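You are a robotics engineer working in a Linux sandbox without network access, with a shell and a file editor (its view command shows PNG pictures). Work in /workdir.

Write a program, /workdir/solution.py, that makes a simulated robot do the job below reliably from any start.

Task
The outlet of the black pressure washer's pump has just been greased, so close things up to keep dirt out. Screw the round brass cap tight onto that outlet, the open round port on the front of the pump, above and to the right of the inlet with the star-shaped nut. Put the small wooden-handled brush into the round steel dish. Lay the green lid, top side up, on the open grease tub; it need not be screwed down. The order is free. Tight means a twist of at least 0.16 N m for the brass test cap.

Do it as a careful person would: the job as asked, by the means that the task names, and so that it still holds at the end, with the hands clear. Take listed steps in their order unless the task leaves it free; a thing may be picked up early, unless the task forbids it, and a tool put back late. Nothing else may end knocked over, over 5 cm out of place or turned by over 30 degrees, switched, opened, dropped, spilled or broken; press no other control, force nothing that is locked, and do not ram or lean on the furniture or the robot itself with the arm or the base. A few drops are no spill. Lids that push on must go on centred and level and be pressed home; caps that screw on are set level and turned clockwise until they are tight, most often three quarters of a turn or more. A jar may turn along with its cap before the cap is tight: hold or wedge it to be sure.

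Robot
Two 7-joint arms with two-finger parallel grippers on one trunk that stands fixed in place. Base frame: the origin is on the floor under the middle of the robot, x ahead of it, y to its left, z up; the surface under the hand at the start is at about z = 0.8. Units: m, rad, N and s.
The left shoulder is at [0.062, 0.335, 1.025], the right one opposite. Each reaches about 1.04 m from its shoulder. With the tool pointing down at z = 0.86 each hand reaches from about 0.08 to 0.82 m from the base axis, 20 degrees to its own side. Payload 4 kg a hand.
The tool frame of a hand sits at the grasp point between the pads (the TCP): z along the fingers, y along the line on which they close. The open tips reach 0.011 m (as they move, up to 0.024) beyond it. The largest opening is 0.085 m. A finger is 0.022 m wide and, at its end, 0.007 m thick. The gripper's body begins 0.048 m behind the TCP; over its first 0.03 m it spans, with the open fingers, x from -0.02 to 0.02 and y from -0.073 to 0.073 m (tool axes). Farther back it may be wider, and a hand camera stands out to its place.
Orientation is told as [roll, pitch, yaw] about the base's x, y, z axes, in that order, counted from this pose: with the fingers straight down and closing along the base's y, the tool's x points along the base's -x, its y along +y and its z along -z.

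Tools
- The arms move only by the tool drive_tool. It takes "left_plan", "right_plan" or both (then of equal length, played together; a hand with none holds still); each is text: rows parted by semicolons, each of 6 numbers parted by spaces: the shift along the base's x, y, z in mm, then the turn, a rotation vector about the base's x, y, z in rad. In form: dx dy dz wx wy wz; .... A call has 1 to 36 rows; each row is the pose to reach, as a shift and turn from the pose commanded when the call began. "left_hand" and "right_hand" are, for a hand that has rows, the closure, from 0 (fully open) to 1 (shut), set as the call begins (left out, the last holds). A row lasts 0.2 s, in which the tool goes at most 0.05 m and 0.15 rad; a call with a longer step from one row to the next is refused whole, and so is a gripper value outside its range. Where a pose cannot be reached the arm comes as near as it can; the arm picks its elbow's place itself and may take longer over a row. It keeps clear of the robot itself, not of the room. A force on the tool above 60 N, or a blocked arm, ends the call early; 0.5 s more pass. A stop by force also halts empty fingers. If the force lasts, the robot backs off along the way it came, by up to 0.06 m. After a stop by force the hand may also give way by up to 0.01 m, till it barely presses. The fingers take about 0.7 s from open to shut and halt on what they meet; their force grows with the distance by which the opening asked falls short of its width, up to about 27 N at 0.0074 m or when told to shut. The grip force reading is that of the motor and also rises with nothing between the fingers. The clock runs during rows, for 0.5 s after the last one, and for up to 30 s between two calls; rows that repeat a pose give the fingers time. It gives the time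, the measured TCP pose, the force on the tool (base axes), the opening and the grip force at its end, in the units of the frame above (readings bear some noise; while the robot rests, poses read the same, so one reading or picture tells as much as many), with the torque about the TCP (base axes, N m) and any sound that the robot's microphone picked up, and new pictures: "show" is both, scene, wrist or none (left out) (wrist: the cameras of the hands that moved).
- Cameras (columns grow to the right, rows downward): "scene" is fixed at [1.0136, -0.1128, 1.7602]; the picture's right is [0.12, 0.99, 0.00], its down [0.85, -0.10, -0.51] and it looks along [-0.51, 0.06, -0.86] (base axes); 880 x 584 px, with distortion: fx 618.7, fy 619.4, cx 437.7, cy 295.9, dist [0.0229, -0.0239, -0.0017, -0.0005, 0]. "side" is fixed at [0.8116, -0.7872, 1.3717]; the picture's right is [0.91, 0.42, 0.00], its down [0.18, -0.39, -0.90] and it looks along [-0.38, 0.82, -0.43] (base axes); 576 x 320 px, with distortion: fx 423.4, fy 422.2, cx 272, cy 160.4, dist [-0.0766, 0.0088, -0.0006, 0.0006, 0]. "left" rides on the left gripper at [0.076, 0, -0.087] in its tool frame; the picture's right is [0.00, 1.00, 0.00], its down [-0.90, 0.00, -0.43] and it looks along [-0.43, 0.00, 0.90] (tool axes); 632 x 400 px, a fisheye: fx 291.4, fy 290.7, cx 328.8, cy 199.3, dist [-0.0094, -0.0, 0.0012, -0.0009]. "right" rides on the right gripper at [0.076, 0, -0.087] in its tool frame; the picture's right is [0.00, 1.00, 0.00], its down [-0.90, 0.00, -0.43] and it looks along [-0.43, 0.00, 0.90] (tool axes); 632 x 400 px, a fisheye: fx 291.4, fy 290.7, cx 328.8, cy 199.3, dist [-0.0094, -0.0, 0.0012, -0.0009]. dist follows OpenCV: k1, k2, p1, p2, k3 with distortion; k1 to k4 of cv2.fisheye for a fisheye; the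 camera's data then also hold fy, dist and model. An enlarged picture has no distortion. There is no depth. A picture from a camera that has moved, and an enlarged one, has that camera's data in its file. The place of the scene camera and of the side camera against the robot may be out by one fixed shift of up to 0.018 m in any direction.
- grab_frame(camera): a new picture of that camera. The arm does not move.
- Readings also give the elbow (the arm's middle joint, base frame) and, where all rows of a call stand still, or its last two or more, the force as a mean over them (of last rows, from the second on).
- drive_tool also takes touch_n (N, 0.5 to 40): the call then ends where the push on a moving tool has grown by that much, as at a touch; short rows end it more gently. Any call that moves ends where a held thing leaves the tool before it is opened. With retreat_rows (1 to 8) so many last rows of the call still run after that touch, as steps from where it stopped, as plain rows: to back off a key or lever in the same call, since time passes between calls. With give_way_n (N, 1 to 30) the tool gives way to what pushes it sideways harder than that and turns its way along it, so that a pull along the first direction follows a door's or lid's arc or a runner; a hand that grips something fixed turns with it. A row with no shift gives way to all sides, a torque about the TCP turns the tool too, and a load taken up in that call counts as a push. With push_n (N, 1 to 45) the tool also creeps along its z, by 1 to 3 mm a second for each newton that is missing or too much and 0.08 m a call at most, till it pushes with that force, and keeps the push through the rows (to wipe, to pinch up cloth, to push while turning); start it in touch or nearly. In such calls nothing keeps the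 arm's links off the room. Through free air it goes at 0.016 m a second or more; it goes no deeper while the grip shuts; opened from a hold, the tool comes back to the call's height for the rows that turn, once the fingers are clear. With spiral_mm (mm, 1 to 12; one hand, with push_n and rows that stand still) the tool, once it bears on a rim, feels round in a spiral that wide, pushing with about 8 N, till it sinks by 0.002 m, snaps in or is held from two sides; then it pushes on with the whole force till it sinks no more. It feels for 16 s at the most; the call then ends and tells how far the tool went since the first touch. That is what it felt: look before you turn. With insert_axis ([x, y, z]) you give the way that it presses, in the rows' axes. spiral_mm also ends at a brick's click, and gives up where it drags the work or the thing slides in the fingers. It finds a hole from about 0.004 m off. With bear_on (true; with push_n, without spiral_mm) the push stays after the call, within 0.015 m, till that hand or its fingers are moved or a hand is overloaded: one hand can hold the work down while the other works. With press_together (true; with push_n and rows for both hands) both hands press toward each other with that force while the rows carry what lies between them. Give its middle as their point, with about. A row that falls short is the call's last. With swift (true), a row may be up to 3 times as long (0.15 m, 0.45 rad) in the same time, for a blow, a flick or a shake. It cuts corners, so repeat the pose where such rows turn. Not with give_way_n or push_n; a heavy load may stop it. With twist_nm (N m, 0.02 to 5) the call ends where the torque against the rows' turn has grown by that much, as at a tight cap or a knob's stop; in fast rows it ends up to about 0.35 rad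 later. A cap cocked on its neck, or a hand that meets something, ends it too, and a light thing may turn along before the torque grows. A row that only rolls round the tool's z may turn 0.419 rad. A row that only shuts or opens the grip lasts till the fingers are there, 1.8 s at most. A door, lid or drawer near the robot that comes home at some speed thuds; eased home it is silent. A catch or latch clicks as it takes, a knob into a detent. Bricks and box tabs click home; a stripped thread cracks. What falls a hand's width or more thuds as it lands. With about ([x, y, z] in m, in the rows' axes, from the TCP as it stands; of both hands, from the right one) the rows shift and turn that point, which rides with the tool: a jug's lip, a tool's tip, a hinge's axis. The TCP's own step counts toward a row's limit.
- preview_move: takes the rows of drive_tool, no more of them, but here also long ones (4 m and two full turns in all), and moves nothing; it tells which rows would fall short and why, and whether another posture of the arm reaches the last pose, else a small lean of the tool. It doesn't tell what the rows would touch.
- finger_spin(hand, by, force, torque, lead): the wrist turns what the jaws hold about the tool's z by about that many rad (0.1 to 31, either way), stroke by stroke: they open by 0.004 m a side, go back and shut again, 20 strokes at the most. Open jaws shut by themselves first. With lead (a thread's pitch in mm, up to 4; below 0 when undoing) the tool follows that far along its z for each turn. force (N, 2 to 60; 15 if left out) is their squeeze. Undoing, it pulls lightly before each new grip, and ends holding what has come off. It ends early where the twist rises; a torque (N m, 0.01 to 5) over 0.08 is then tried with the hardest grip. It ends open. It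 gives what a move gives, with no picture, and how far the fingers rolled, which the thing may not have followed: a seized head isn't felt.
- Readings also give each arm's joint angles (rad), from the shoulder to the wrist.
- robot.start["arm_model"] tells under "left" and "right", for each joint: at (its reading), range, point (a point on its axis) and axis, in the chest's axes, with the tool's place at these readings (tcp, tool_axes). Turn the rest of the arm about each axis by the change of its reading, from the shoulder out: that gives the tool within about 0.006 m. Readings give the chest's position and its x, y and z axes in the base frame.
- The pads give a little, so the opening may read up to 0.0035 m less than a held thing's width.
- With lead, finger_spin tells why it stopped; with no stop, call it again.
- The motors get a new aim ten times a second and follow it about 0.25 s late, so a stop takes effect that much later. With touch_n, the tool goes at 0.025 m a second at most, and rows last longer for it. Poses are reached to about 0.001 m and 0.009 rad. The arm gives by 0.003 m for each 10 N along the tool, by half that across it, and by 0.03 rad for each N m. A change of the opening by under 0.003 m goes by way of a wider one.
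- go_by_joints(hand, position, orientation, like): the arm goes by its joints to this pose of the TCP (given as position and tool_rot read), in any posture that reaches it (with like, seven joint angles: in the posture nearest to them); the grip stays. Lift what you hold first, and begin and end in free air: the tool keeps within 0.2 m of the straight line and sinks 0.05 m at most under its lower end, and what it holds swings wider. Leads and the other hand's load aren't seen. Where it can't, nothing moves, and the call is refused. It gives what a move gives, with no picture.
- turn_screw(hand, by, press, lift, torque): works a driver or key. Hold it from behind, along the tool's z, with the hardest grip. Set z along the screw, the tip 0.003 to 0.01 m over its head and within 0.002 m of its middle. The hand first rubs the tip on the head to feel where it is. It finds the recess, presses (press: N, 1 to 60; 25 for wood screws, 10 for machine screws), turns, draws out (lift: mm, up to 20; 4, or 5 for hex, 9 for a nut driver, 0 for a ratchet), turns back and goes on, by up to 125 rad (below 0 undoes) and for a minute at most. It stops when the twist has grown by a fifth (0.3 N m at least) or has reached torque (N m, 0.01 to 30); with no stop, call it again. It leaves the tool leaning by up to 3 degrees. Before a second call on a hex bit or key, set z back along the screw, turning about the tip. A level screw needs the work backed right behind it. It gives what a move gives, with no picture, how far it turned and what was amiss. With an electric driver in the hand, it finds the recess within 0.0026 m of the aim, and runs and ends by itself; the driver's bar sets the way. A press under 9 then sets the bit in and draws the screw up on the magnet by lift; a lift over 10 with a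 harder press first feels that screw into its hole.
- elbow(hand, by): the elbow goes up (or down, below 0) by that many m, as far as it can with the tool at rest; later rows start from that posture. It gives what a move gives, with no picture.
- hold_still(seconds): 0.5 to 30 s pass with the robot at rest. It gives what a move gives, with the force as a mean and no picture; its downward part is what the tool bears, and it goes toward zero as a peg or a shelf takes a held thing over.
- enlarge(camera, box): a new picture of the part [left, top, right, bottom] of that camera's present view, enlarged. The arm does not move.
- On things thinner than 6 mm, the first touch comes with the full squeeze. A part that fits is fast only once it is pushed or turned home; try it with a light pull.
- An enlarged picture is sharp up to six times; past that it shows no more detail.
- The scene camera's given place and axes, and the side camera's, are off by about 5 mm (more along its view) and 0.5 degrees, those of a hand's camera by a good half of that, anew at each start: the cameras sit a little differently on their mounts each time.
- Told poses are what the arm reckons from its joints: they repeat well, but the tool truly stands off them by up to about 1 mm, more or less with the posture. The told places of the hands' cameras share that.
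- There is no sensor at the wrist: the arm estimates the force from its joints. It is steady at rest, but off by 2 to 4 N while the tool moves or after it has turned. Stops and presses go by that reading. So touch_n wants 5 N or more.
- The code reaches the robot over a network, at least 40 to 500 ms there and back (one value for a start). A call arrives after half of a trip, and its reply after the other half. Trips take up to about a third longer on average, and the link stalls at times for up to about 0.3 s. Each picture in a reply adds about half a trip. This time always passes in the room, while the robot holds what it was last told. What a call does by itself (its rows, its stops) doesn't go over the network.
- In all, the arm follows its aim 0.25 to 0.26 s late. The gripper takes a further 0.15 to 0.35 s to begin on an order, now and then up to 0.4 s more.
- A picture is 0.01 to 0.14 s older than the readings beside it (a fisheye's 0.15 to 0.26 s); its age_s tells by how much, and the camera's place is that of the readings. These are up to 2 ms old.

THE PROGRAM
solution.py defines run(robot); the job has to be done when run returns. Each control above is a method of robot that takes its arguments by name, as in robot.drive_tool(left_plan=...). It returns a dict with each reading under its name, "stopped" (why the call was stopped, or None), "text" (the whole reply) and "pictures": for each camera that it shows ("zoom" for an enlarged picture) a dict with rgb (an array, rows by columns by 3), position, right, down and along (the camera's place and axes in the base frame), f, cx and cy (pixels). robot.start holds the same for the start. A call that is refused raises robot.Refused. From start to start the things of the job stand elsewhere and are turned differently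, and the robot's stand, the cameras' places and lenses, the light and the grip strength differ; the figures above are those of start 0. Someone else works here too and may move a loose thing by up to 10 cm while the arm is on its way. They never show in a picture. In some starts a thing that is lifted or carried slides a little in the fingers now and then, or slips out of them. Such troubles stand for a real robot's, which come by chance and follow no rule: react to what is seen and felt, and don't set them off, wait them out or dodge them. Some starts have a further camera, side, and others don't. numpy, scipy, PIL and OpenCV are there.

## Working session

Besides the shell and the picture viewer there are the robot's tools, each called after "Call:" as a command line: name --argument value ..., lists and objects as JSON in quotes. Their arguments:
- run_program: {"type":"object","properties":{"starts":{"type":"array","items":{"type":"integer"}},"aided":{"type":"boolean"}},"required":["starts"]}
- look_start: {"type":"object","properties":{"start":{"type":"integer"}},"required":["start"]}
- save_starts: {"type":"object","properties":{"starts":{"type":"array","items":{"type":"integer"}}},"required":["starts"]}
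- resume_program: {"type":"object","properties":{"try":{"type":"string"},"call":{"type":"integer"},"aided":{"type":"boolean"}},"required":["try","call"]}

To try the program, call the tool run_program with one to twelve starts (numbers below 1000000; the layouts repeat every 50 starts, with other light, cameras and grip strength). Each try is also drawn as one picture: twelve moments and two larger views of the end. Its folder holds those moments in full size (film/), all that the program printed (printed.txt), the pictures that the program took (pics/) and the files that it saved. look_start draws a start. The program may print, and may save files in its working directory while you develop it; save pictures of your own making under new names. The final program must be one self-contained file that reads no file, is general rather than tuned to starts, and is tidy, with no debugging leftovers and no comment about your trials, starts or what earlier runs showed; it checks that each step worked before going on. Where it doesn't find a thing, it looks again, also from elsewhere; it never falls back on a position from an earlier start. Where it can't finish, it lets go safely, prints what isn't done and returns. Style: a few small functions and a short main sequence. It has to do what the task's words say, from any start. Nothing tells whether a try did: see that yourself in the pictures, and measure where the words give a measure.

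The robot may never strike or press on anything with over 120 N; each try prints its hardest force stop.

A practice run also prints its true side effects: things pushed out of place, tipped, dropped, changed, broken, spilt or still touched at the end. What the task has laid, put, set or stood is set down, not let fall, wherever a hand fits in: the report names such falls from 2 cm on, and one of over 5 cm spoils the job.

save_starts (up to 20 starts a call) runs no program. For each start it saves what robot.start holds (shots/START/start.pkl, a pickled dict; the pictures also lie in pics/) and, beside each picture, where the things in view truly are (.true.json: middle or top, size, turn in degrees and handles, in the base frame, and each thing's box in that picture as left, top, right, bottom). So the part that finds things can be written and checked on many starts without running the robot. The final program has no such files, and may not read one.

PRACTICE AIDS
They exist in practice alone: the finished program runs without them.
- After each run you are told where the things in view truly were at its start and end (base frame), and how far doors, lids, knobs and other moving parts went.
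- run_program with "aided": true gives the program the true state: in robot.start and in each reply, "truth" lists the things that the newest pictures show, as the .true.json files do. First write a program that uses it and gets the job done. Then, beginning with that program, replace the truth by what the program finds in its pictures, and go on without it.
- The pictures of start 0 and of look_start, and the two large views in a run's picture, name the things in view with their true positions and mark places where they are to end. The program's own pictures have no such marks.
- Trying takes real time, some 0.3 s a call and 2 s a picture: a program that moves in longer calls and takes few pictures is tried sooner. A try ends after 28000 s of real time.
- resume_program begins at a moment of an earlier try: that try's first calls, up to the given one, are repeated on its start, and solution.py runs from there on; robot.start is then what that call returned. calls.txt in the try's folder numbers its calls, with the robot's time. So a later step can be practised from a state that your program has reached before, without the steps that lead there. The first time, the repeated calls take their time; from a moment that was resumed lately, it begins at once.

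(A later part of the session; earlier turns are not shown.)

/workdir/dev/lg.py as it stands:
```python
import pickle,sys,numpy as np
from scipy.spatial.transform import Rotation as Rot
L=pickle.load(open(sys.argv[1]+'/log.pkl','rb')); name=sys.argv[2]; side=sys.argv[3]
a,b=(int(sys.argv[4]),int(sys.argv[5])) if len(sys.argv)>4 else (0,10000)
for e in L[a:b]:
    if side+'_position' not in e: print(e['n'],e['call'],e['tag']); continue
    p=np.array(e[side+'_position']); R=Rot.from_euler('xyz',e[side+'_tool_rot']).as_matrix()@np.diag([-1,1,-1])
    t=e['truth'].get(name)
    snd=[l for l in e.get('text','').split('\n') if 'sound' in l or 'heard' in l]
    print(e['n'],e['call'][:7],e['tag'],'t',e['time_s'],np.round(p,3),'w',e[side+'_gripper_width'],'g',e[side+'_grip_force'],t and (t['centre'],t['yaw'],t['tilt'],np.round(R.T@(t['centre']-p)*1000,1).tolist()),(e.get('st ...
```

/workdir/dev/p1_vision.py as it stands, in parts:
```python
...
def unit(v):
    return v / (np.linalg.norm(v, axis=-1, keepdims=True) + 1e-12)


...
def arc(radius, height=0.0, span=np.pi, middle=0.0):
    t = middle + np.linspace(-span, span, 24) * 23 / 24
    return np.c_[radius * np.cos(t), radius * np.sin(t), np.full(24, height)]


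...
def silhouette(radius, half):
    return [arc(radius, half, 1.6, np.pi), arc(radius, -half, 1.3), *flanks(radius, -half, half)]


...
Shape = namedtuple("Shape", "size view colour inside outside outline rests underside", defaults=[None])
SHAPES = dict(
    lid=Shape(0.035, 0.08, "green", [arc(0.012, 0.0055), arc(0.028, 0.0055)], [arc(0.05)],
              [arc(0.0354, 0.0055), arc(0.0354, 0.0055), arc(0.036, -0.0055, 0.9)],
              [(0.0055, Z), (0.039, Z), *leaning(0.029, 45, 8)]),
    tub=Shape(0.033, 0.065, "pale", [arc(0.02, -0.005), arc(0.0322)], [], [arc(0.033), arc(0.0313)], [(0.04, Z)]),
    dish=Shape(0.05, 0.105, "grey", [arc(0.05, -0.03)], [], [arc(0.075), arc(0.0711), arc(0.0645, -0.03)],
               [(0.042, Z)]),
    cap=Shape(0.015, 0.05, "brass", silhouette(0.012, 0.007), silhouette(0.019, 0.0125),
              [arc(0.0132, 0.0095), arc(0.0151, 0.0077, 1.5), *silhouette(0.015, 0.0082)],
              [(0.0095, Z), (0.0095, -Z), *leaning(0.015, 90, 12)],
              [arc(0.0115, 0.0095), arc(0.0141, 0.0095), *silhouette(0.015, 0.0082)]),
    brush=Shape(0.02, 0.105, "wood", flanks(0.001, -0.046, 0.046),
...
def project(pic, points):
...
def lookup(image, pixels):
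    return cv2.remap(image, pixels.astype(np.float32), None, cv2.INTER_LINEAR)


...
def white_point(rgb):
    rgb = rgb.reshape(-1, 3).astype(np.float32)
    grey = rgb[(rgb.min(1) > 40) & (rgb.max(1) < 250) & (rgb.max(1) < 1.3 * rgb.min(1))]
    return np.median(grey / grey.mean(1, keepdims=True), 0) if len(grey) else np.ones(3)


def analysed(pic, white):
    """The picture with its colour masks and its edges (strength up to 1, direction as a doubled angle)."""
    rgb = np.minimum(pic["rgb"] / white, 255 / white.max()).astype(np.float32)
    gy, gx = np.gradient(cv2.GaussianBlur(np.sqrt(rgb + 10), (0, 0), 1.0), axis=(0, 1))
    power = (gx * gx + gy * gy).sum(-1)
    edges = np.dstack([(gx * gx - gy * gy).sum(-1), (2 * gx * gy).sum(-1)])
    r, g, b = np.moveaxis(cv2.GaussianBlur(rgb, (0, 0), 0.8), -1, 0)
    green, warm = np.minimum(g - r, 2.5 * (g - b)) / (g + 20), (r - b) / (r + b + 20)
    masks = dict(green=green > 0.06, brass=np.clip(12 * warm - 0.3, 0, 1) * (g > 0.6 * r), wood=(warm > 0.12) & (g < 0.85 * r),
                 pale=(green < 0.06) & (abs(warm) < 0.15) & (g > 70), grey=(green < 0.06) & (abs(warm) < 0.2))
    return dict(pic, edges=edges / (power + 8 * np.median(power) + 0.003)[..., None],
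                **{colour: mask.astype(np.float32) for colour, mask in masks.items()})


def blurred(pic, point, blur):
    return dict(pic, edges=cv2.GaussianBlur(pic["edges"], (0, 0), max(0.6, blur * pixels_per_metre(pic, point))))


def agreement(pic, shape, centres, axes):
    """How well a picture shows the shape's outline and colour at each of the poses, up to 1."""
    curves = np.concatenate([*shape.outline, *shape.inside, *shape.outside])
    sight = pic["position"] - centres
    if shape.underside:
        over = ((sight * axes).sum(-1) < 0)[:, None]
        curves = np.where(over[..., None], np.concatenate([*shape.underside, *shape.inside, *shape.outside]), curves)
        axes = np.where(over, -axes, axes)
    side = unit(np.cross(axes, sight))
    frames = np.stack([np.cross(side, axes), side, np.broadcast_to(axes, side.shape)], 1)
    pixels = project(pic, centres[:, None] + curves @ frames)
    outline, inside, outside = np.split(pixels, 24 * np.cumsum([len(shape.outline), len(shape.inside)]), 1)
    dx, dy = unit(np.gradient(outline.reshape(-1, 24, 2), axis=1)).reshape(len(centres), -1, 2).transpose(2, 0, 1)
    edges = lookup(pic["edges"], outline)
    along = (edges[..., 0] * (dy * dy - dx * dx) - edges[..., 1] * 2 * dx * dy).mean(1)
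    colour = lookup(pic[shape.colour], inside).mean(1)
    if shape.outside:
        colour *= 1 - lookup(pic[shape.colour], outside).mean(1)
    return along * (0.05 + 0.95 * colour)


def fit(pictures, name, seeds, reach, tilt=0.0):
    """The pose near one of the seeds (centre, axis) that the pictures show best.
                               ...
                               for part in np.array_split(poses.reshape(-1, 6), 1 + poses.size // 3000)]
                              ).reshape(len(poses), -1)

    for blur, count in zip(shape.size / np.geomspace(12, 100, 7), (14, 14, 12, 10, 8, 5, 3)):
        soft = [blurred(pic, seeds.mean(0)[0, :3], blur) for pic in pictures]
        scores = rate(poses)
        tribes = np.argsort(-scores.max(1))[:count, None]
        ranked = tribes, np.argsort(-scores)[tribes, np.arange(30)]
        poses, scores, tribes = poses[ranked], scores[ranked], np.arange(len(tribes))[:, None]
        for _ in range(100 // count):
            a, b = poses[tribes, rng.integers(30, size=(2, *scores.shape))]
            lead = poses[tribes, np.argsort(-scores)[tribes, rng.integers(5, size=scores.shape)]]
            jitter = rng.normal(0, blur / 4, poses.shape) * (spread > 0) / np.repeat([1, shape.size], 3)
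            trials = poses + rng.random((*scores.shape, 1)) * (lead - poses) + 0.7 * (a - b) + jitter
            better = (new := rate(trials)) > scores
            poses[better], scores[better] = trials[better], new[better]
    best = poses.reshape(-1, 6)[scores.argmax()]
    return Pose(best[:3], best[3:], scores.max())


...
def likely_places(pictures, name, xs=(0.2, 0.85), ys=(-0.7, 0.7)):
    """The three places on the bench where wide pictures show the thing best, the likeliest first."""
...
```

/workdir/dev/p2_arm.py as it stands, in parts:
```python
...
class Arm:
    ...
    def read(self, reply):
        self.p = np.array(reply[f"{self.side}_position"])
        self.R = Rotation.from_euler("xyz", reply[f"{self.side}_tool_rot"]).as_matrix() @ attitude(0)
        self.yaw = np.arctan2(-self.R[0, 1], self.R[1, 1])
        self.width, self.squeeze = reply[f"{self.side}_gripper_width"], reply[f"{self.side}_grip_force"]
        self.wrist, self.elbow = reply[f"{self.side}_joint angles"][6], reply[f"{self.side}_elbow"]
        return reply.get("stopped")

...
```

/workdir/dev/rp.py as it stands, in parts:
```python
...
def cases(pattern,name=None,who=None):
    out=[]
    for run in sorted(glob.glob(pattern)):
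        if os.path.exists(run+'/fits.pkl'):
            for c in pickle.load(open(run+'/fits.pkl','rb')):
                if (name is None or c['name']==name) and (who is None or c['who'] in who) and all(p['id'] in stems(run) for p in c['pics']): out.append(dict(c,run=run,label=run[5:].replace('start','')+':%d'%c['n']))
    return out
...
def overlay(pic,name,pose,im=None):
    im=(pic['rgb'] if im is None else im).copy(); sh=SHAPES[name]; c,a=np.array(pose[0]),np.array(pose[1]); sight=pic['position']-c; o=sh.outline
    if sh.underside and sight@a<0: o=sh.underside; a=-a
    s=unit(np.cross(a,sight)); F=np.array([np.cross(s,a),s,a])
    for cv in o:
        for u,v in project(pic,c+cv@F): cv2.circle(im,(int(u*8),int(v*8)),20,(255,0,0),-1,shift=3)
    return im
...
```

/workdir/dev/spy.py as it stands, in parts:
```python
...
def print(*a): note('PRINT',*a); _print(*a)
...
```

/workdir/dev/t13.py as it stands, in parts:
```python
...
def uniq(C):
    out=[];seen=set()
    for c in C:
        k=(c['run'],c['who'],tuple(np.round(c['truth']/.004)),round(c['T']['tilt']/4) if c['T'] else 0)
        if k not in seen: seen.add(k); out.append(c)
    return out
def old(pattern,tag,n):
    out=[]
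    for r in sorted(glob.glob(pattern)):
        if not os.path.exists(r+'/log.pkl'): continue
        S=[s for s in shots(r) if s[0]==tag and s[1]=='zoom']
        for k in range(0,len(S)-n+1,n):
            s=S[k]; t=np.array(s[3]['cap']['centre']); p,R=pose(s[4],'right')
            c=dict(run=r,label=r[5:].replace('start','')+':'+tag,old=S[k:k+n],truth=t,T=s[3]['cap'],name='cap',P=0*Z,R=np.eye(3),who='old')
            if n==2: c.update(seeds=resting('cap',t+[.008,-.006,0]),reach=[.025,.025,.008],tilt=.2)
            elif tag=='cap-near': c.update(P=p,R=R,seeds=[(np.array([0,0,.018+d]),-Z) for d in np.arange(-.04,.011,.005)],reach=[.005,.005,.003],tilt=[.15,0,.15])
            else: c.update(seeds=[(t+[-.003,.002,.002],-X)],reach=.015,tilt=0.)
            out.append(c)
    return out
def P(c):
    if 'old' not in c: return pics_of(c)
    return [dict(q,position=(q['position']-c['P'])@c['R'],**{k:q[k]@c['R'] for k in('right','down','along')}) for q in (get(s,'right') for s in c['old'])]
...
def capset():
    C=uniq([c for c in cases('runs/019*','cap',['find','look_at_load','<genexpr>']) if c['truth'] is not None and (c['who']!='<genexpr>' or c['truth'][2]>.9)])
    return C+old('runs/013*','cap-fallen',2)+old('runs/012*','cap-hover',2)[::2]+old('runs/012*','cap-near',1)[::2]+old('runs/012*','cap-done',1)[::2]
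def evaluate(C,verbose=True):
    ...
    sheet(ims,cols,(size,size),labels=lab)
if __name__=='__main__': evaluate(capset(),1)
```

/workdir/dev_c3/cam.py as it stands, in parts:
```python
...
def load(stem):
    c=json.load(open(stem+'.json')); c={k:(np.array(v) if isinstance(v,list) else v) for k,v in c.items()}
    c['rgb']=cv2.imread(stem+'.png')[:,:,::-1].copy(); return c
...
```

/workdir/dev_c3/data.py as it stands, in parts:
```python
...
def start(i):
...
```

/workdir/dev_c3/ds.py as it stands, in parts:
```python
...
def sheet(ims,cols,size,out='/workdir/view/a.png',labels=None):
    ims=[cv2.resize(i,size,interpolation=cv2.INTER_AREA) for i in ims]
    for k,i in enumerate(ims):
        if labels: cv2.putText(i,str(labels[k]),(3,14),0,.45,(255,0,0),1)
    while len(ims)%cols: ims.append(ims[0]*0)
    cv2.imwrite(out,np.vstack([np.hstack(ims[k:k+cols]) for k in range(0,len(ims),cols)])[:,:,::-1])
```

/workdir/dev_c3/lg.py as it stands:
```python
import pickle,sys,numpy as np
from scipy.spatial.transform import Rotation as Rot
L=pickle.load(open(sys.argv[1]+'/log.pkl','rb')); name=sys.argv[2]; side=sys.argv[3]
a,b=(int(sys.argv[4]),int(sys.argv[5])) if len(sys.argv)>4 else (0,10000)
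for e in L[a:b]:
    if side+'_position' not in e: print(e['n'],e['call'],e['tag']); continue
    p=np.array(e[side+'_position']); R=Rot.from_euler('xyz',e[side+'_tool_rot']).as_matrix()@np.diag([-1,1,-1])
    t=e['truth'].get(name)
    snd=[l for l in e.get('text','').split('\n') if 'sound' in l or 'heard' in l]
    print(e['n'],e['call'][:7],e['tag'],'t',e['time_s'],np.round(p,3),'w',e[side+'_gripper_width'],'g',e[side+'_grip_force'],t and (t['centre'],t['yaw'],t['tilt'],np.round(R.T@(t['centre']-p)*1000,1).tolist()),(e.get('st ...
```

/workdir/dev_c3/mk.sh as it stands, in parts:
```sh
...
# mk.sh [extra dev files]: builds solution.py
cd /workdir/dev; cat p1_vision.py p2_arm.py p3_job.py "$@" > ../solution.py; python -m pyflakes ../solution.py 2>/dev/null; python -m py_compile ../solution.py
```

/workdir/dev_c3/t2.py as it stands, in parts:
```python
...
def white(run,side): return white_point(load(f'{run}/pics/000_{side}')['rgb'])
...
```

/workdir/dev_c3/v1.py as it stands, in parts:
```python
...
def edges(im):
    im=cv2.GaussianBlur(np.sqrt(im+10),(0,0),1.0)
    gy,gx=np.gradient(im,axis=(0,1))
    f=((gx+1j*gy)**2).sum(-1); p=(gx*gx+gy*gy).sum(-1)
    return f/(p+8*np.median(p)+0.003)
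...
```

View /workdir/view/a.png

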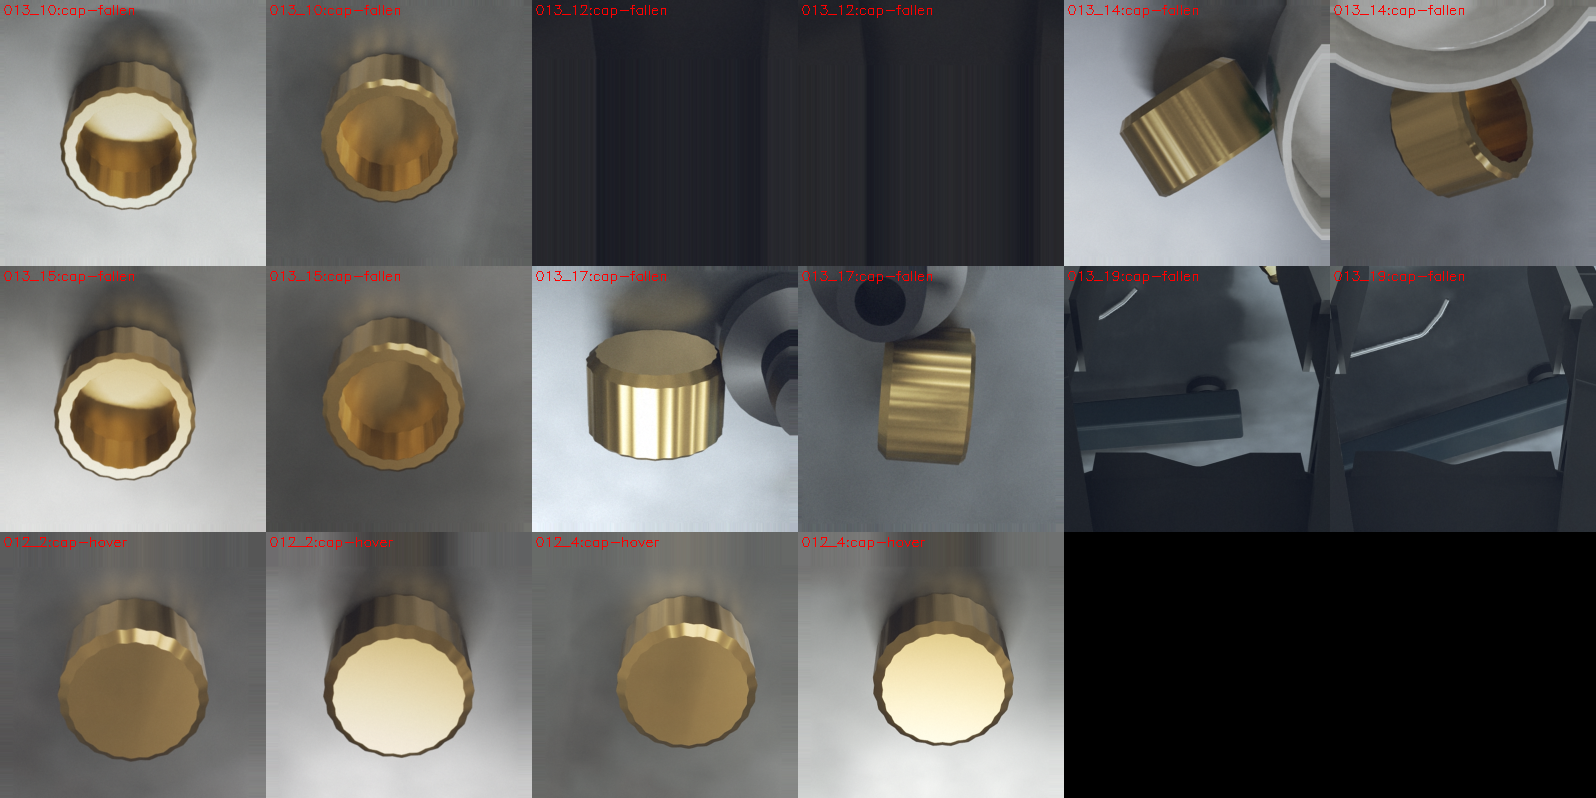

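```bash
cd /workdir/dev && cat > t14.py <<'E'
from t13 import *
C=[c for c in capset() if c['who']=='find' or 'fallen' in c['label'] or 'hover' in c['label']]
with mp.Pool(2) as pool: res=pool.map(one,C,1)
pickle.dump((C,res),open('/tmp/capres.pkl','wb'))
for c,p in zip(C,res):
    if p[2]<.1: continue
    out=[]
    for q in P(c):
        sight=unit(q['position']-p[0]); a=p[1]*np.sign(p[1]@sight); s=unit(np.cross(a,sight)); F=np.array([np.cross(s,a),s,a])
        pts=p[0]+np.concatenate([arc(r,.0095) for r in(.004,.007,.0095)])@F; px=project(q,pts)[None]
        rgb=lookup(cv2.GaussianBlur((q['rgb']/white(c['run'],'right')).astype(np.float32),(0,0),2),px)[0]; r,g,b=rgb.T; w=(r-b)/(r+b+20)
        e=np.linalg.norm(lookup(q['edges'],px)[0],axis=-1)
        out.append('cos %.2f warm %s g/r %.2f edge %.2f'%(p[1]@sight,np.percentile(w,[20,50,80]).round(2),np.percentile(g/r,20),e.mean()))
    print(c['label'][:12],c['T']['tilt'],' | '.join(out))
E
python t14.py; cd ..; python dev/lg.py runs/019_start3 cap right 86 100 | cut -c1-170
```

```text
019_22:132 0 cos 0.90 warm [0.27 0.27 0.27] g/r 0.82 edge 0.07 | cos 0.89 warm [0.23 0.25 0.26] g/r 0.88 edge 0.06
019_22:184 90 cos 0.37 warm [0.18 0.19 0.19] g/r 0.86 edge 0.08 | cos -0.16 warm [0.14 0.18 0.22] g/r 0.79 edge 0.52
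019_22:267 0 cos 0.90 warm [0.23 0.25 0.26] g/r 0.87 edge 0.07 | cos 0.90 warm [0.24 0.26 0.27] g/r 0.87 edge 0.13
019_22:291 0 cos 0.90 warm [0.23 0.25 0.26] g/r 0.88 edge 0.07 | cos 0.90 warm [0.24 0.26 0.27] g/r 0.86 edge 0.11
019_22:370 0 cos 0.89 warm [0.27 0.27 0.28] g/r 0.81 edge 0.07 | cos 0.90 warm [0.24 0.25 0.26] g/r 0.88 edge 0.06
019_22:421 0 cos 0.88 warm [0.18 0.22 0.24] g/r 0.89 edge 0.09 | cos 0.91 warm [0.27 0.27 0.28] g/r 0.82 edge 0.16
019_22:459 0 cos 0.92 warm [0.26 0.27 0.28] g/r 0.85 edge 0.08 | cos 0.90 warm [0.2  0.22 0.23] g/r 0.89 edge 0.06
019_3:78 0 cos 0.90 warm [0.27 0.28 0.28] g/r 0.82 edge 0.08 | cos 0.90 warm [0.25 0.26 0.27] g/r 0.86 edge 0.07
019_3:121 0 cos 0.89 warm [0.26 0.27 0.28] g/r 0.85 edge 0.08 | cos 0.91 warm [0.27 0.28 0.28] g/r 0.83 edge 0.12
019_3:172 0 cos 0.89 warm [0.28 0.28 0.28] g/r 0.82 edge 0.09 | cos 0.90 warm [0.24 0.26 0.27] g/r 0.85 edge 0.10
019_33:184 0 cos 0.90 warm [0.27 0.28 0.28] g/r 0.82 edge 0.06 | cos 0.90 warm [0.27 0.28 0.28] g/r 0.83 edge 0.12
019_33:230 90 cos 0.34 warm [0.17 0.17 0.18] g/r 0.87 edge 0.05 | cos -0.25 warm [0.09 0.14 0.19] g/r 0.77 edge 0.53
019_33:253 0 cos 0.87 warm [0.28 0.28 0.28] g/r 0.83 edge 0.09 | cos 0.90 warm [0.27 0.28 0.28] g/r 0.83 edge 0.13
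019_33:304 0 cos 0.91 warm [0.28 0.28 0.28] g/r 0.82 edge 0.07 | cos 0.90 warm [0.24 0.25 0.26] g/r 0.87 edge 0.09
019_33:342 0 cos 0.93 warm [0.27 0.27 0.28] g/r 0.82 edge 0.05 | cos 0.88 warm [0.22 0.23 0.24] g/r 0.89 edge 0.05
019_33:369 0 cos 0.90 warm [0.28 0.28 0.28] g/r 0.82 edge 0.08 | cos 0.90 warm [0.25 0.26 0.27] g/r 0.86 edge 0.12
019_33:437 0 cos 0.92 warm [0.28 0.28 0.28] g/r 0.82 edge 0.06 | cos 0.89 warm [0.22 0.23 0.24] g/r 0.89 edge 0.07
019_33:489 90 cos 0.31 warm [0.18 0.18 0.18] g/r 0.87 edge 0.07 | cos -0.22 warm [0.11 0.17 0.23] g/r 0.81 edge 0.73
019_33:662 90 cos 0.34 warm [0.18 0.19 0.19] g/r 0.87 edge 0.06 | cos -0.24 warm [0.08 0.13 0.2 ] g/r 0.80 edge 0.63
019_33:685 0 cos 0.90 warm [0.28 0.28 0.28] g/r 0.83 edge 0.07 | cos 0.90 warm [0.23 0.25 0.26] g/r 0.88 edge 0.08
019_33:867 0 cos 0.90 warm [0.28 0.28 0.28] g/r 0.83 edge 0.08 | cos 0.90 warm [0.22 0.24 0.26] g/r 0.88 edge 0.09
019_7:126 0 cos 0.87 warm [0.26 0.26 0.27] g/r 0.82 edge 0.08 | cos 0.89 warm [0.23 0.24 0.25] g/r 0.89 edge 0.06
019_7:181 90 cos -0.44 warm [0.18 0.19 0.2 ] g/r 0.86 edge 0.07 | cos -0.34 warm [0.14 0.15 0.15] g/r 0.89 edge 0.15
013_10:cap-f 180 cos -0.92 warm [0.08 0.24 0.42] g/r 0.71 edge 0.25 | cos -0.91 warm [0.29 0.37 0.42] g/r 0.71 edge 0.21
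013_14:cap-f 111 cos -0.10 warm [0.19 0.2  0.21] g/r 0.85 edge 0.16 | cos 0.45 warm [0.25 0.33 0.4 ] g/r 0.62 edge 0.21
013_15:cap-f 180 cos -0.97 warm [0.14 0.26 0.41] g/r 0.71 edge 0.29 | cos -0.89 warm [0.3  0.37 0.41] g/r 0.71 edge 0.17
013_17:cap-f 90 cos 0.34 warm [0.19 0.2  0.2 ] g/r 0.86 edge 0.09 | cos -0.06 warm [0.07 0.12 0.15] g/r 0.88 edge 0.83
013_18:cap-f 90 cos 0.40 warm [0.18 0.19 0.2 ] g/r 0.86 edge 0.09 | cos -0.06 warm [0.07 0.08 0.1 ] g/r 0.91 edge 0.85
012_2:cap-ho 0 cos -0.86 warm [0.27 0.27 0.27] g/r 0.82 edge 0.06 | cos -0.94 warm [0.08 0.11 0.15] g/r 0.93 edge 0.06
012_4:cap-ho 0 cos -0.96 warm [0.27 0.28 0.28] g/r 0.82 edge 0.16 | cos -0.84 warm [0.09 0.11 0.14] g/r 0.93 edge 0.04
012_6:cap-ho 0 cos -0.91 warm [0.26 0.26 0.27] g/r 0.82 edge 0.07 | cos -0.89 warm [0.05 0.07 0.09] g/r 0.96 edge 0.04
012_8:cap-ho 0 cos 0.89 warm [0.26 0.27 0.27] g/r 0.82 edge 0.08 | cos 0.90 warm [0.07 0.11 0.14] g/r 0.94 edge 0.08
86 drive_t cap_outlet/start_thread/travel/skirt/move t 219.0 [ 0.701 -0.002  0.964] w 0.03 g 32.9 ([0.72, -0.002, 0.963], 90.0, 90, [1.1, -0.5, 19.0]) 
87 enlarge cap_outlet/start_thread/look_at_load/look
88 drive_t cap_outlet/start_thread/move t 221.6 [ 0.709 -0.002  0.949] w 0.03 g 33.3 ([0.727, -0.002, 0.952], 109.0, 101, [0.4, -0.0, 18.6]) 
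89 drive_t cap_outlet/start_thread t 239.6 [ 0.726 -0.002  0.954] w 0.03 g 33.0 ([0.743, -0.002, 0.957], 132.0, 118, [0.5, -0.3, 17.4]) 
90 drive_t cap_outlet/start_thread t 243.7 [0.727 0.01  0.97 ] w 0.03 g 32.7 ([0.745, 0.006, 0.968], -118.0, 78, [-0.4, -0.1, 18.3]) 
91 drive_t cap_outlet/start_thread/feel t 246.1 [0.72  0.008 0.976] w 0.03 g 32.6 ([0.738, 0.005, 0.975], -118.0, 78, [0.4, 0.0, 17.9]) 
92 drive_t cap_outlet/start_thread/move t 247.2 [0.705 0.008 0.977] w 0.03 g 32.5 ([0.723, 0.005, 0.975], -118.0, 78, [0.0, -0.2, 18.1]) 
93 drive_t cap_outlet/start_thread/move t 251.4 [ 0.701 -0.002  0.964] w 0.03 g 33.0 ([0.719, -0.002, 0.963], 122.0, 110, [0.8, -0.1, 17.7]) 
94 enlarge cap_outlet/start_thread/look_at_load/look
95 drive_t cap_outlet/start_thread/move t 254.2 [ 0.71  -0.002  0.958] w 0.03 g 32.7 ([0.728, -0.003, 0.958], 123.0, 112, [0.7, -0.6, 18.1]) 
96 drive_t cap_outlet/start_thread t 272.2 [ 0.728 -0.002  0.958] w 0.03 g 32.8 ([0.745, -0.002, 0.958], 133.0, 122, [0.7, -0.6, 16.8]) 
97 drive_t cap_outlet/start_thread t 276.3 [0.728 0.004 0.968] w 0.03 g 32.7 ([0.746, 0.005, 0.967], -121.0, 77, [0.7, -0.6, 17.5]) 
98 drive_t cap_outlet/start_thread/feel t 278.7 [0.722 0.004 0.968] w 0.03 g 33.2 ([0.739, 0.005, 0.969], -120.0, 77, [1.0, 0.4, 16.8]) 
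99 drive_t cap_outlet/start_thread/move t 279.8 [ 0.708 -0.002  0.968] w 0.03 g 32.5 ([0.725, -0.001, 0.968], -121.0, 77, [1.0, -0.7, 17.4]) 
```

```bash
cd /workdir && cat > dev/ed.py <<'E'
def sub(f,a,b):
    f='/workdir/dev/'+f; s=open(f).read(); assert s.count(a)==1,(f,a,s.count(a)); open(f,'w').write(s.replace(a,b))
V,A,J='p1_vision.py','p2_arm.py','p3_job.py'
E
cd dev && python - <<'E'
from ed import *
sub(V,'''        poses, scores, tribes = poses[ranked], scores[ranked], np.arange(len(tribes))[:, None]
''','''        poses, scores, seeds = poses[ranked], scores[ranked], seeds[tribes[:, 0]]
        tribes = np.arange(len(tribes))[:, None]
''')
sub(V,'''            better = (new''','''            trials = np.clip(trials, seeds - 2 * spread, seeds + 2 * spread)
            better = (new''')
sub(V,"rng.normal(0, blur / 4, poses.shape) * (spread > 0) / np","rng.normal(0, blur / 4, poses.shape) / np")
sub(V,'''cap=Shape(0.015, 0.05, "brass", silhouette(0.012, 0.007), silhouette(0.019, 0.0125),''','''cap=Shape(0.015, 0.05, "brass", [arc(0.008, 0.0095), *silhouette(0.012, 0.007)], silhouette(0.019, 0.0125),''')
sub(V,'''    return along * (0.05''','''    if shape.underside:
        bore = lookup(pic["bore"], inside[:, :24]).mean(1)
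        colour *= np.minimum(1, np.where(over[:, 0], 0.7 + bore, 1 - bore))
    return along * (0.05''')
sub(V,"wood=(warm > 0.12) & (g < 0.85 * r),","bore=g < 0.76 * r,\n                 wood=(warm > 0.12) & (g < 0.85 * r),")
s=open('t13.py').read()
s=s.replace("    return C+old(","""    for c in C:
        if c['who']=='look_at_load': c['reach']=[.002,.0015,.003]
        if c['who']=='<genexpr>': c['reach']=[.006,.002,.002]
    C=[c for c in C if c['who']!='look_at_load' or abs(c['T']['tilt']-90)<22]
    return [c for c in C+old(""").replace("old('runs/012*','cap-done',1)[::2]","old('runs/012*','cap-done',1)[::2] if c['label'][:6] not in('013_12','013_19')]").replace("reach=[.005,.005,.003]","reach=[.004,.004,.003]")
open('t13.py','w').write(s)
E
python t13.py; cat > t15.py <<'E'
from t13 import *
C=[c for c in capset() if c['who']=='look_at_load']; res=evaluate(C,2)
E
python t15.py
```

```text
BAD 019_22:437 look_at_load 0.42 [ 8.6 -1.6 10.2] 99.3 99
BAD 019_3:94 look_at_load 0.30 [ 9.9 -0.5  7.4] 95.8 110
BAD 019_33:320 look_at_load 0.48 [10.7  1.1 12.7] 96.5 94
BAD 019_33:415 look_at_load 0.36 [ 8.4  0.5 11.4] 78.7 104
BAD 019_33:787 look_at_load 0.34 [-2.8  1.  -0. ] 79.5 90
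BAD 013_15:cap-fallen old 0.36 [-0.3 -0.9 -3.2] 170.4 180
BAD 012_2:cap-hover old 0.28 [0.4 0.1 6.3] 12.2 0
BAD 012_4:cap-hover old 0.25 [ 1.9  2.9 -2.5] 12.4 0
BAD 012_6:cap-hover old 0.35 [ 0.2 -0.8  1.9] 7.4 0
  <genexpr>    n=3 err med 2.7 max 2.8 tilt med 0.0 max 0.0 score min 0.50 med 0.54
  find         n=23 err med 2.9 max 3.8 tilt med 1.4 max 5.1 score min 0.44 med 0.70
  look_at_load n=11 err med 2.7 max 16.6 tilt med 1.0 max 25.3 score min 0.30 med 0.44
  old          n=17 err med 3.9 max 11.7 tilt med 1.2 max 12.4 score min 0.23 med 0.36
bad 9 of 54 time 41
    019_22:141 look_at_load 0.46 [-1.6 -1.9  0.3] 89.4 90
BAD 019_22:437 look_at_load 0.42 [ 8.6 -1.6 10.2] 99.3 99
    019_3:87 look_at_load 0.44 [-1.5 -0.3  0.2] 89.0 90
BAD 019_3:94 look_at_load 0.30 [ 9.9 -0.5  7.4] 95.8 110
    019_3:181 look_at_load 0.48 [-1.4  0.2 -0.1] 89.5 90
    019_33:193 look_at_load 0.46 [-2.4  0.8 -0.2] 88.9 90
    019_33:313 look_at_load 0.50 [-2.1  1.2  0.4] 89.4 90
BAD 019_33:320 look_at_load 0.48 [10.7  1.1 12.7] 96.5 94
BAD 019_33:415 look_at_load 0.36 [ 8.4  0.5 11.4] 78.7 104
    019_33:755 look_at_load 0.39 [-2.1  1.2  1.1] 90.1 91
BAD 019_33:787 look_at_load 0.34 [-2.8  1.  -0. ] 79.5 90
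  look_at_load n=11 err med 2.7 max 16.6 tilt med 1.0 max 25.3 score min 0.30 med 0.44
bad 5 of 11 time 6
```

```bash
cd /workdir/dev && cat > t15.py <<'E'
from t13 import *
import t13
C=[c for c in capset() if c['who']=='look_at_load' and abs(c['T']['tilt']-90)<15 or 'near' in c['label'] or c['who']=='<genexpr>']
src=open('/workdir/dev/p1_vision.py').read()
def variant(*subs):
    s=src
    for a,b in subs: assert a in s,a; s=s.replace(a,b)
    exec(s,v3.__dict__)
    import rp,t2
    rp.analysed=t2.analysed=v3.analysed
def two(c):
    pics=P(c); t=(c['truth']-c['P'])@c['R']; ax=-Z if c['who']!='<genexpr>' else -X
    sight=unit(t-pics[0]['position']); tilt=[.1,0,.1] if c['who']!='<genexpr>' else 0
    r=.0015 if 'old' not in c else .003
    a=v3.fit(pics,'cap',[(t-.002*sight,ax)],r,tilt); b=v3.fit(pics,'cap',[(t+.016*sight,ax)],r,tilt)
    return a.score,b.score
def margins(tag):
    with mp.Pool(2) as pool: r=np.array(pool.map(two,C,1))
    print(tag,'true',r[:,0].round(2),'\n   ratio',(r[:,1]/r[:,0]).round(2),flush=True)
if __name__=='__main__':
    chroma=("np.gradient(cv2.GaussianBlur(np.sqrt(rgb + 10), (0, 0), 1.0), axis=(0, 1))","np.gradient(cv2.GaussianBlur(np.dstack([np.sqrt(rgb + 10), 15 * (rgb[..., 0] - rgb[..., 2]) / (rgb[..., 0] + rgb[..., 2] + 20)]), (0, 0), 1.0), axis=(0, 1))")
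    face=("[arc(0.0132, 0.0095), arc(0.0151, 0.0077, 1.5)","[arc(0.0132, 0.0095), arc(0.0132, 0.0095), arc(0.0132, 0.0095, 1.5), arc(0.0151, 0.0077, 1.5)")
    out=("silhouette(0.019, 0.0125)","[arc(0.018, -0.012, 1.0)] * 2 + silhouette(0.019, 0.0125)")
    for tag,subs in dict(base=[],chroma=[chroma],face=[face],facechroma=[face,chroma],faceout=[face,out]).items():
        variant(*subs); margins(tag)
E
python t15.py
```

```text
base true [0.46 0.42 0.56 0.54 0.44 0.48 0.5  0.46 0.5  0.47 0.39 0.39 0.42 0.25 0.41 0.42 0.3 ] 
   ratio [1.02 1.01 0.68 0.73 1.01 0.9  0.74 1.02 0.92 0.97 1.01 0.7  1.07 0.63 0.81 0.85 0.98]
chroma true [0.5  0.46 0.6  0.58 0.47 0.51 0.53 0.49 0.53 0.49 0.42 0.42 0.45 0.28 0.46 0.47 0.34] 
   ratio [0.98 1.01 0.64 0.68 0.96 0.87 0.68 0.97 0.91 0.96 1.02 0.69 1.02 0.63 0.78 0.81 0.94]multiprocessing.pool.RemoteTraceback: 
"""
Traceback (most recent call last):
  File "/workdir/dev/t15.py", line 15, in two
    a=v3.fit(pics,'cap',[(t-.002*sight,ax)],r,tilt); b=v3.fit(pics,'cap',[(t+.016*sight,ax)],r,tilt)
  File "<string>", line 170, in fit
  File "<string>", line 164, in rate
  File "<string>", line 134, in agreement
ValueError: operands could not be broadcast together with shapes (480,1,1) (360,3) (408,3) 
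"""

The above exception was the direct cause of the following exception:

Traceback (most recent call last):
  File "/workdir/dev/t15.py", line 25, in <module>
    variant(*subs); margins(tag)
                    ~~~~~~~^^^^^
  File "/workdir/dev/t15.py", line 18, in margins
    with mp.Pool(2) as pool: r=np.array(pool.map(two,C,1))
                                        ~~~~~~~~^^^^^^^^^
ValueError: operands could not be broadcast together with shapes (480,1,1) (360,3) (408,3) 
```

```bash
cd /workdir/dev && python - <<'E'
from t15 import *
ims=[];lab=[]
for c in [C[0],C[1],C[4],C[12]]:
    pics=P(c); t=(c['truth']-c['P'])@c['R']; sight=unit(t-pics[0]['position'])
    r=.0015 if 'old' not in c else .003
    for d in(-.002,.016):
        a=v3.fit(pics,'cap',[(t+d*sight,-Z)],r,[.1,0,.1]); q=blurred(pics[0],a.centre,.00015); sh=SHAPES['cap']
        per=[agreement(dict(q,grey=q['grey']*0+1),Shape(0,0,'grey',[o],[],[o],0),a.centre[None],a.axis[None])[0] for o in sh.outline]
        one_=lambda cs:[lookup(q['brass'],project(q,a.centre+o@np.array([np.cross(s,a.axis),s,a.axis]))[None]).mean() for o in cs for s in [unit(np.cross(a.axis,q['position']-a.centre))]]
        print(c['label'],d,'%.2f'%a.score,np.round(per,2),'in',np.round(one_(sh.inside),2),'out',np.round(one_(sh.outside),2))
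        im=overlay(q,'cap',a,np.uint8(255*(q['rgb']/255)**.6)); u=project(q,t); ims.append(cv2.getRectSubPix(im,(330,330),(float(u[0]),float(u[1])))); lab.append(c['label'])
sheet(ims,4,(400,400),labels=lab)
E
```

```text
019_22:141 -0.002 0.46 [0.79 0.51 0.7  0.6  0.27 0.52] in [1.   1.   0.51 0.87 0.81] out [0.14 0.   0.   0.  ]
019_22:141 0.016 0.47 [0.31 0.89 0.73 0.   0.61 0.58] in [1.   1.   0.75 1.   1.  ] out [0.15 0.   0.01 0.02]
019_22:437 -0.002 0.42 [0.57 0.44 0.66 0.59 0.31 0.34] in [1.   1.   0.62 0.92 0.92] out [0.12 0.   0.   0.  ]
019_22:437 0.016 0.42 [0.03 0.51 0.74 0.06 0.66 0.63] in [1.   1.   0.99 1.   1.  ] out [0.16 0.   0.   0.  ]
019_3:87 -0.002 0.44 [0.76 0.45 0.7  0.54 0.22 0.36] in [1.   1.   0.69 0.89 0.87] out [0.13 0.01 0.   0.  ]
019_3:87 0.016 0.44 [0.27 0.87 0.69 0.03 0.58 0.56] in [1.   1.   0.85 1.   1.  ] out [0.17 0.   0.1  0.12]
019_33:787 -0.002 0.42 [0.8  0.46 0.72 0.64 0.37 0.57] in [1.   1.   0.4  0.61 0.59] out [0.16 0.01 0.   0.  ]
019_33:787 0.016 0.44 [ 0.35  0.9   0.71 -0.05  0.55  0.53] in [1.  1.  0.7 1.  1. ] out [0.19 0.   0.01 0.03]
```

View /workdir/view/a.png

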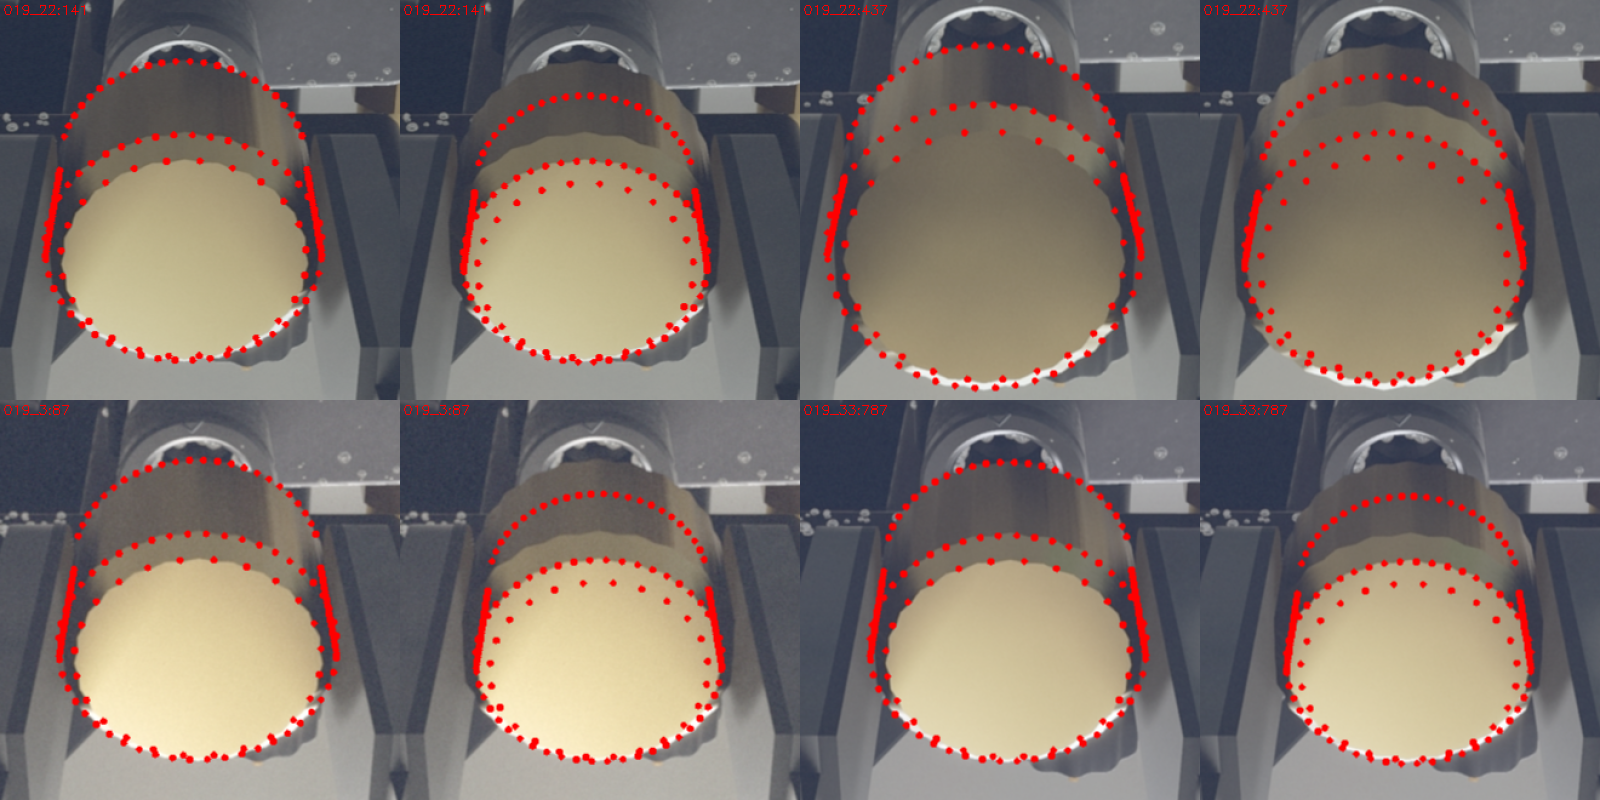

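```bash
cd /workdir/dev && python - <<'E'
from t15 import *
chroma=("np.gradient(cv2.GaussianBlur(np.sqrt(rgb + 10), (0, 0), 1.0), axis=(0, 1))","np.gradient(cv2.GaussianBlur(np.dstack([np.sqrt(rgb + 10), 15 * (rgb[..., 0] - rgb[..., 2]) / (rgb[..., 0] + rgb[..., 2] + 20)]), (0, 0), 1.0), axis=(0, 1))")
face=("[arc(0.0132, 0.0095), arc(0.0151, 0.0077, 1.5)","[arc(0.0132, 0.0095), arc(0.0132, 0.0095, 1.5), arc(0.015, -0.0082, 1.0), arc(0.0151, 0.0077, 1.5)")
und=("[arc(0.0115, 0.0095), arc(0.0141, 0.0095),","[arc(0.0115, 0.0095), arc(0.0115, 0.0095), arc(0.015, -0.0082, 1.0), arc(0.0141, 0.0095),")
sat=("colour = lookup(pic[shape.colour], inside).mean(1)","colour = np.minimum(1, 1.25 * lookup(pic[shape.colour], inside).mean(1))")
length=("""    dx, dy = unit(np.gradient(outline.reshape(-1, 24, 2), axis=1)).reshape(len(centres), -1, 2).transpose(2, 0, 1)
""","""    dx, dy = np.gradient(outline.reshape(-1, 24, 2), axis=1).reshape(len(centres), -1, 2).transpose(2, 0, 1)
    step = np.hypot(dx, dy) + 1e-6
""")
l2=("along = (edges[..., 0] * (dy * dy - dx * dx) - edges[..., 1] * 2 * dx * dy).mean(1)","along = ((edges[..., 0] * (dy * dy - dx * dx) - edges[..., 1] * 2 * dx * dy) / step).sum(1) / step.sum(1)")
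for tag,subs in dict(face=[face,und],facesat=[face,und,sat],lensat=[length,l2,sat],all=[face,und,sat,length,l2],allchroma=[face,und,sat,length,l2,chroma]).items():
    variant(*subs); margins(tag)
E
```

```text
face true [0.49 0.43 0.53 0.51 0.47 0.5  0.48 0.48 0.52 0.47 0.41 0.41 0.44 0.26 0.41 0.41 0.31] 
   ratio [0.74 0.75 0.44 0.45 0.68 0.66 0.58 0.76 0.7  0.73 0.62 0.47 0.79 0.69 0.61 0.65 0.68]
facesat true [0.58 0.48 0.6  0.58 0.53 0.54 0.53 0.59 0.64 0.58 0.33 0.51 0.54 0.28 0.45 0.47 0.37] 
   ratio [0.66 0.5  0.43 0.44 0.63 0.64 0.53 0.65 0.6  0.62 0.85 0.46 0.68 0.67 0.49 0.54 0.6 ]
lensat true [0.64 0.53 0.68 0.65 0.59 0.59 0.62 0.65 0.66 0.62 0.52 0.5  0.59 0.27 0.46 0.48 0.4 ] 
   ratio [0.72 0.58 0.56 0.58 0.71 0.72 0.58 0.72 0.71 0.68 0.52 0.68 0.79 0.42 0.73 0.71 0.73]
all true [0.66 0.53 0.65 0.63 0.62 0.6  0.59 0.67 0.67 0.62 0.52 0.53 0.6  0.23 0.47 0.48 0.41] 
   ratio [0.56 0.42 0.44 0.46 0.48 0.56 0.47 0.57 0.56 0.53 0.47 0.46 0.62 0.69 0.56 0.57 0.54]
allchroma true [0.69 0.57 0.69 0.67 0.64 0.62 0.61 0.7  0.7  0.65 0.54 0.56 0.63 0.25 0.52 0.53 0.45] 
   ratio [0.47 0.45 0.42 0.44 0.46 0.46 0.44 0.53 0.46 0.51 0.5  0.47 0.57 0.74 0.53 0.55 0.53]
```

```bash
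cd /workdir/dev && python - <<'E'
from ed import *
sub(V,"[arc(0.0132, 0.0095), arc(0.0151, 0.0077, 1.5), *silhouette(0.015, 0.0082)],","[arc(0.0132, 0.0095), arc(0.0132, 0.0095, 1.5), arc(0.0151, 0.0077, 1.5), *CAP_WALL],")
sub(V,"[arc(0.0115, 0.0095), arc(0.0141, 0.0095), *silhouette(0.015, 0.0082)]),","[arc(0.0115, 0.0095), arc(0.0115, 0.0095, 1.5), arc(0.0141, 0.0095), *CAP_WALL]),")
sub(V,"SHAPES = dict(","CAP_WALL = [*silhouette(0.015, 0.0082), arc(0.015, -0.0082, 1.0)]\nSHAPES = dict(")
sub(V,"colour = lookup(pic[shape.colour], inside).mean(1)","colour = np.minimum(1, 1.25 * lookup(pic[shape.colour], inside).mean(1))")
sub(V,"""    dx, dy = unit(np.gradient(outline.reshape(-1, 24, 2), axis=1)).reshape(len(centres), -1, 2).transpose(2, 0, 1)
    edges = lookup(pic["edges"], outline)
    along = (edges[..., 0] * (dy * dy - dx * dx) - edges[..., 1] * 2 * dx * dy).mean(1)
""","""    dx, dy = np.gradient(outline.reshape(-1, 24, 2), axis=1).reshape(len(centres), -1, 2).transpose(2, 0, 1)
    edges, steps = lookup(pic["edges"], outline), np.hypot(dx, dy) + 1e-6
    along = ((edges[..., 0] * (dy * dy - dx * dx) - edges[..., 1] * 2 * dx * dy) / steps).sum(1) / steps.sum(1)
""")
E
cat > t16.py <<'E'
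from t13 import *
if __name__=='__main__':
    pat=sys.argv[1]
    for name in sys.argv[2:]:
        C=[c for c in cases(pat,name) if c['truth'] is not None and c['who']!='calibrate']
        C=uniq([dict(c,T=c['T'] or dict(tilt=90)) for c in C]); print(name); evaluate(C)
E
cat > t17.py <<'E'
"""likely_places on the saved starts"""
from t13 import *
NAMES={'lid of the grease tub':'lid','tub of silicone grease':'tub','steel parts dish':'dish','small grease brush':'brush','brass test cap':'cap'}
def test(k):
    S=pickle.load(open(f'/workdir/shots/{k}/start.pkl','rb')); T={}
    for f in glob.glob(f'/workdir/shots/{k}/pics/*.true.json'):
        d=json.load(open(f)); d=d if isinstance(d,list) else d.get('things',d)
        for x in d:
            if x['name'] in NAMES: T[NAMES[x['name']]]=np.array(x['centre'])
    pics=[analysed(p,white_point(p['rgb'])) for p in S['pictures'].values()]
    return [np.linalg.norm((next(likely_places(pics,n))-T[n])[:2])*1000 if n in T else -1 for n in NAMES.values()]
if __name__=='__main__':
    t0=time.time()
    with mp.Pool(2) as pool: r=np.array(pool.map(test,range(40),1))
    print(list(NAMES.values()),'max',r.max(0).round(),'median',np.median(r,0).round(),'bad',np.argwhere(r>35).tolist(),round(time.time()-t0))
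E
python t13.py; python t16.py 'runs/019*' lid tub dish brush outlet gauge; python t17.py
```

```text
BAD 019_22:437 look_at_load 0.35 [ 7.8 -1.6 12. ] 72.6 99
BAD 019_3:94 look_at_load 0.25 [ 9.2 -0.6  9.9] 81.4 110
BAD 019_33:320 look_at_load 0.40 [11.8  1.1 15.7] 69.4 94
BAD 019_33:415 look_at_load 0.35 [ 7.9  0.7 11. ] 77.7 104
BAD 013_15:cap-fallen old 0.30 [-1.1  0.8 -0.3] 169.5 180
BAD 013_17:cap-fallen old 0.25 [ 4.4 -4.5 -6.1] 69.2 90
  <genexpr>    n=3 err med 1.9 max 1.9 tilt med 0.0 max 0.0 score min 0.59 med 0.62
  find         n=23 err med 3.1 max 4.1 tilt med 1.8 max 3.4 score min 0.38 med 0.69
  look_at_load n=11 err med 2.6 max 19.7 tilt med 1.3 max 28.6 score min 0.25 med 0.60
  old          n=17 err med 3.6 max 11.7 tilt med 1.3 max 20.8 score min 0.25 med 0.35
bad 6 of 54 time 40
lid
BAD 019_7:31 pick 0.01 [ 38.4 -59.1   0.7] 0.2 0
BAD 019_7:38 find 0.65 [ 1.2 -2.5 -1.7] 13.2 0
  find         n=12 err med 1.3 max 3.3 tilt med 0.5 max 13.2 score min 0.65 med 0.84
  look_at_load n=5 err med 1.1 max 1.7 tilt med 0.4 max 0.6 score min 0.71 med 0.73
  pick         n=6 err med 1.5 max 70.5 tilt med 0.5 max 0.8 score min 0.01 med 0.83
bad 2 of 23 time 8
tub
  measure_below n=4 err med 1.7 max 1.9 tilt med 0.0 max 0.0 score min 0.74 med 0.83
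bad 0 of 4 time 1
dish
  measure_below n=3 err med 0.9 max 1.8 tilt med 0.0 max 0.0 score min 0.72 med 0.73
  stow_brush   n=3 err med 2.0 max 2.4 tilt med 0.0 max 0.0 score min 0.66 med 0.66
bad 0 of 6 time 2
brush
BAD 019_33:56 pick 0.81 [-0.  -1.6  4.7] 89.8 89.8
BAD 019_33:86 pick 0.81 [0.7 0.4 4.5] 91.1 91.1
BAD 019_33:544 pick 0.79 [-0.3  0.8  4.5] 92.3 92.3
BAD 019_33:589 find 0.86 [-0.1 -0.6  4.5] 90.4 90.4
  find         n=24 err med 2.7 max 4.5 tilt med 0.0 max 0.0 score min 0.81 med 0.88
  pick         n=21 err med 3.1 max 5.0 tilt med 0.0 max 0.0 score min 0.74 med 0.83
bad 4 of 45 time 32
outlet
  <genexpr>    n=4 err med 3.0 max 3.7 tilt med 0.0 max 0.0 score min 0.65 med 0.71
bad 0 of 4 time 1
gauge
BAD 019_22:8 find_washer 0.90 [ 4.7 -3.3 -0.1] 90.0 90
BAD 019_33:8 find_washer 0.82 [10.1 -0.1 -0.4] 90.0 90
BAD 019_7:8 find_washer 0.78 [3.2 3.6 0.4] 90.0 90
  find_washer  n=4 err med 5.3 max 10.1 tilt med 0.0 max 0.0 score min 0.78 med 0.82
bad 3 of 4 time 1
['lid', 'tub', 'dish', 'brush', 'cap'] max [22. 14. 14. 34. 13.] median [ 6.  6.  7. 20.  5.] bad [] 245
```

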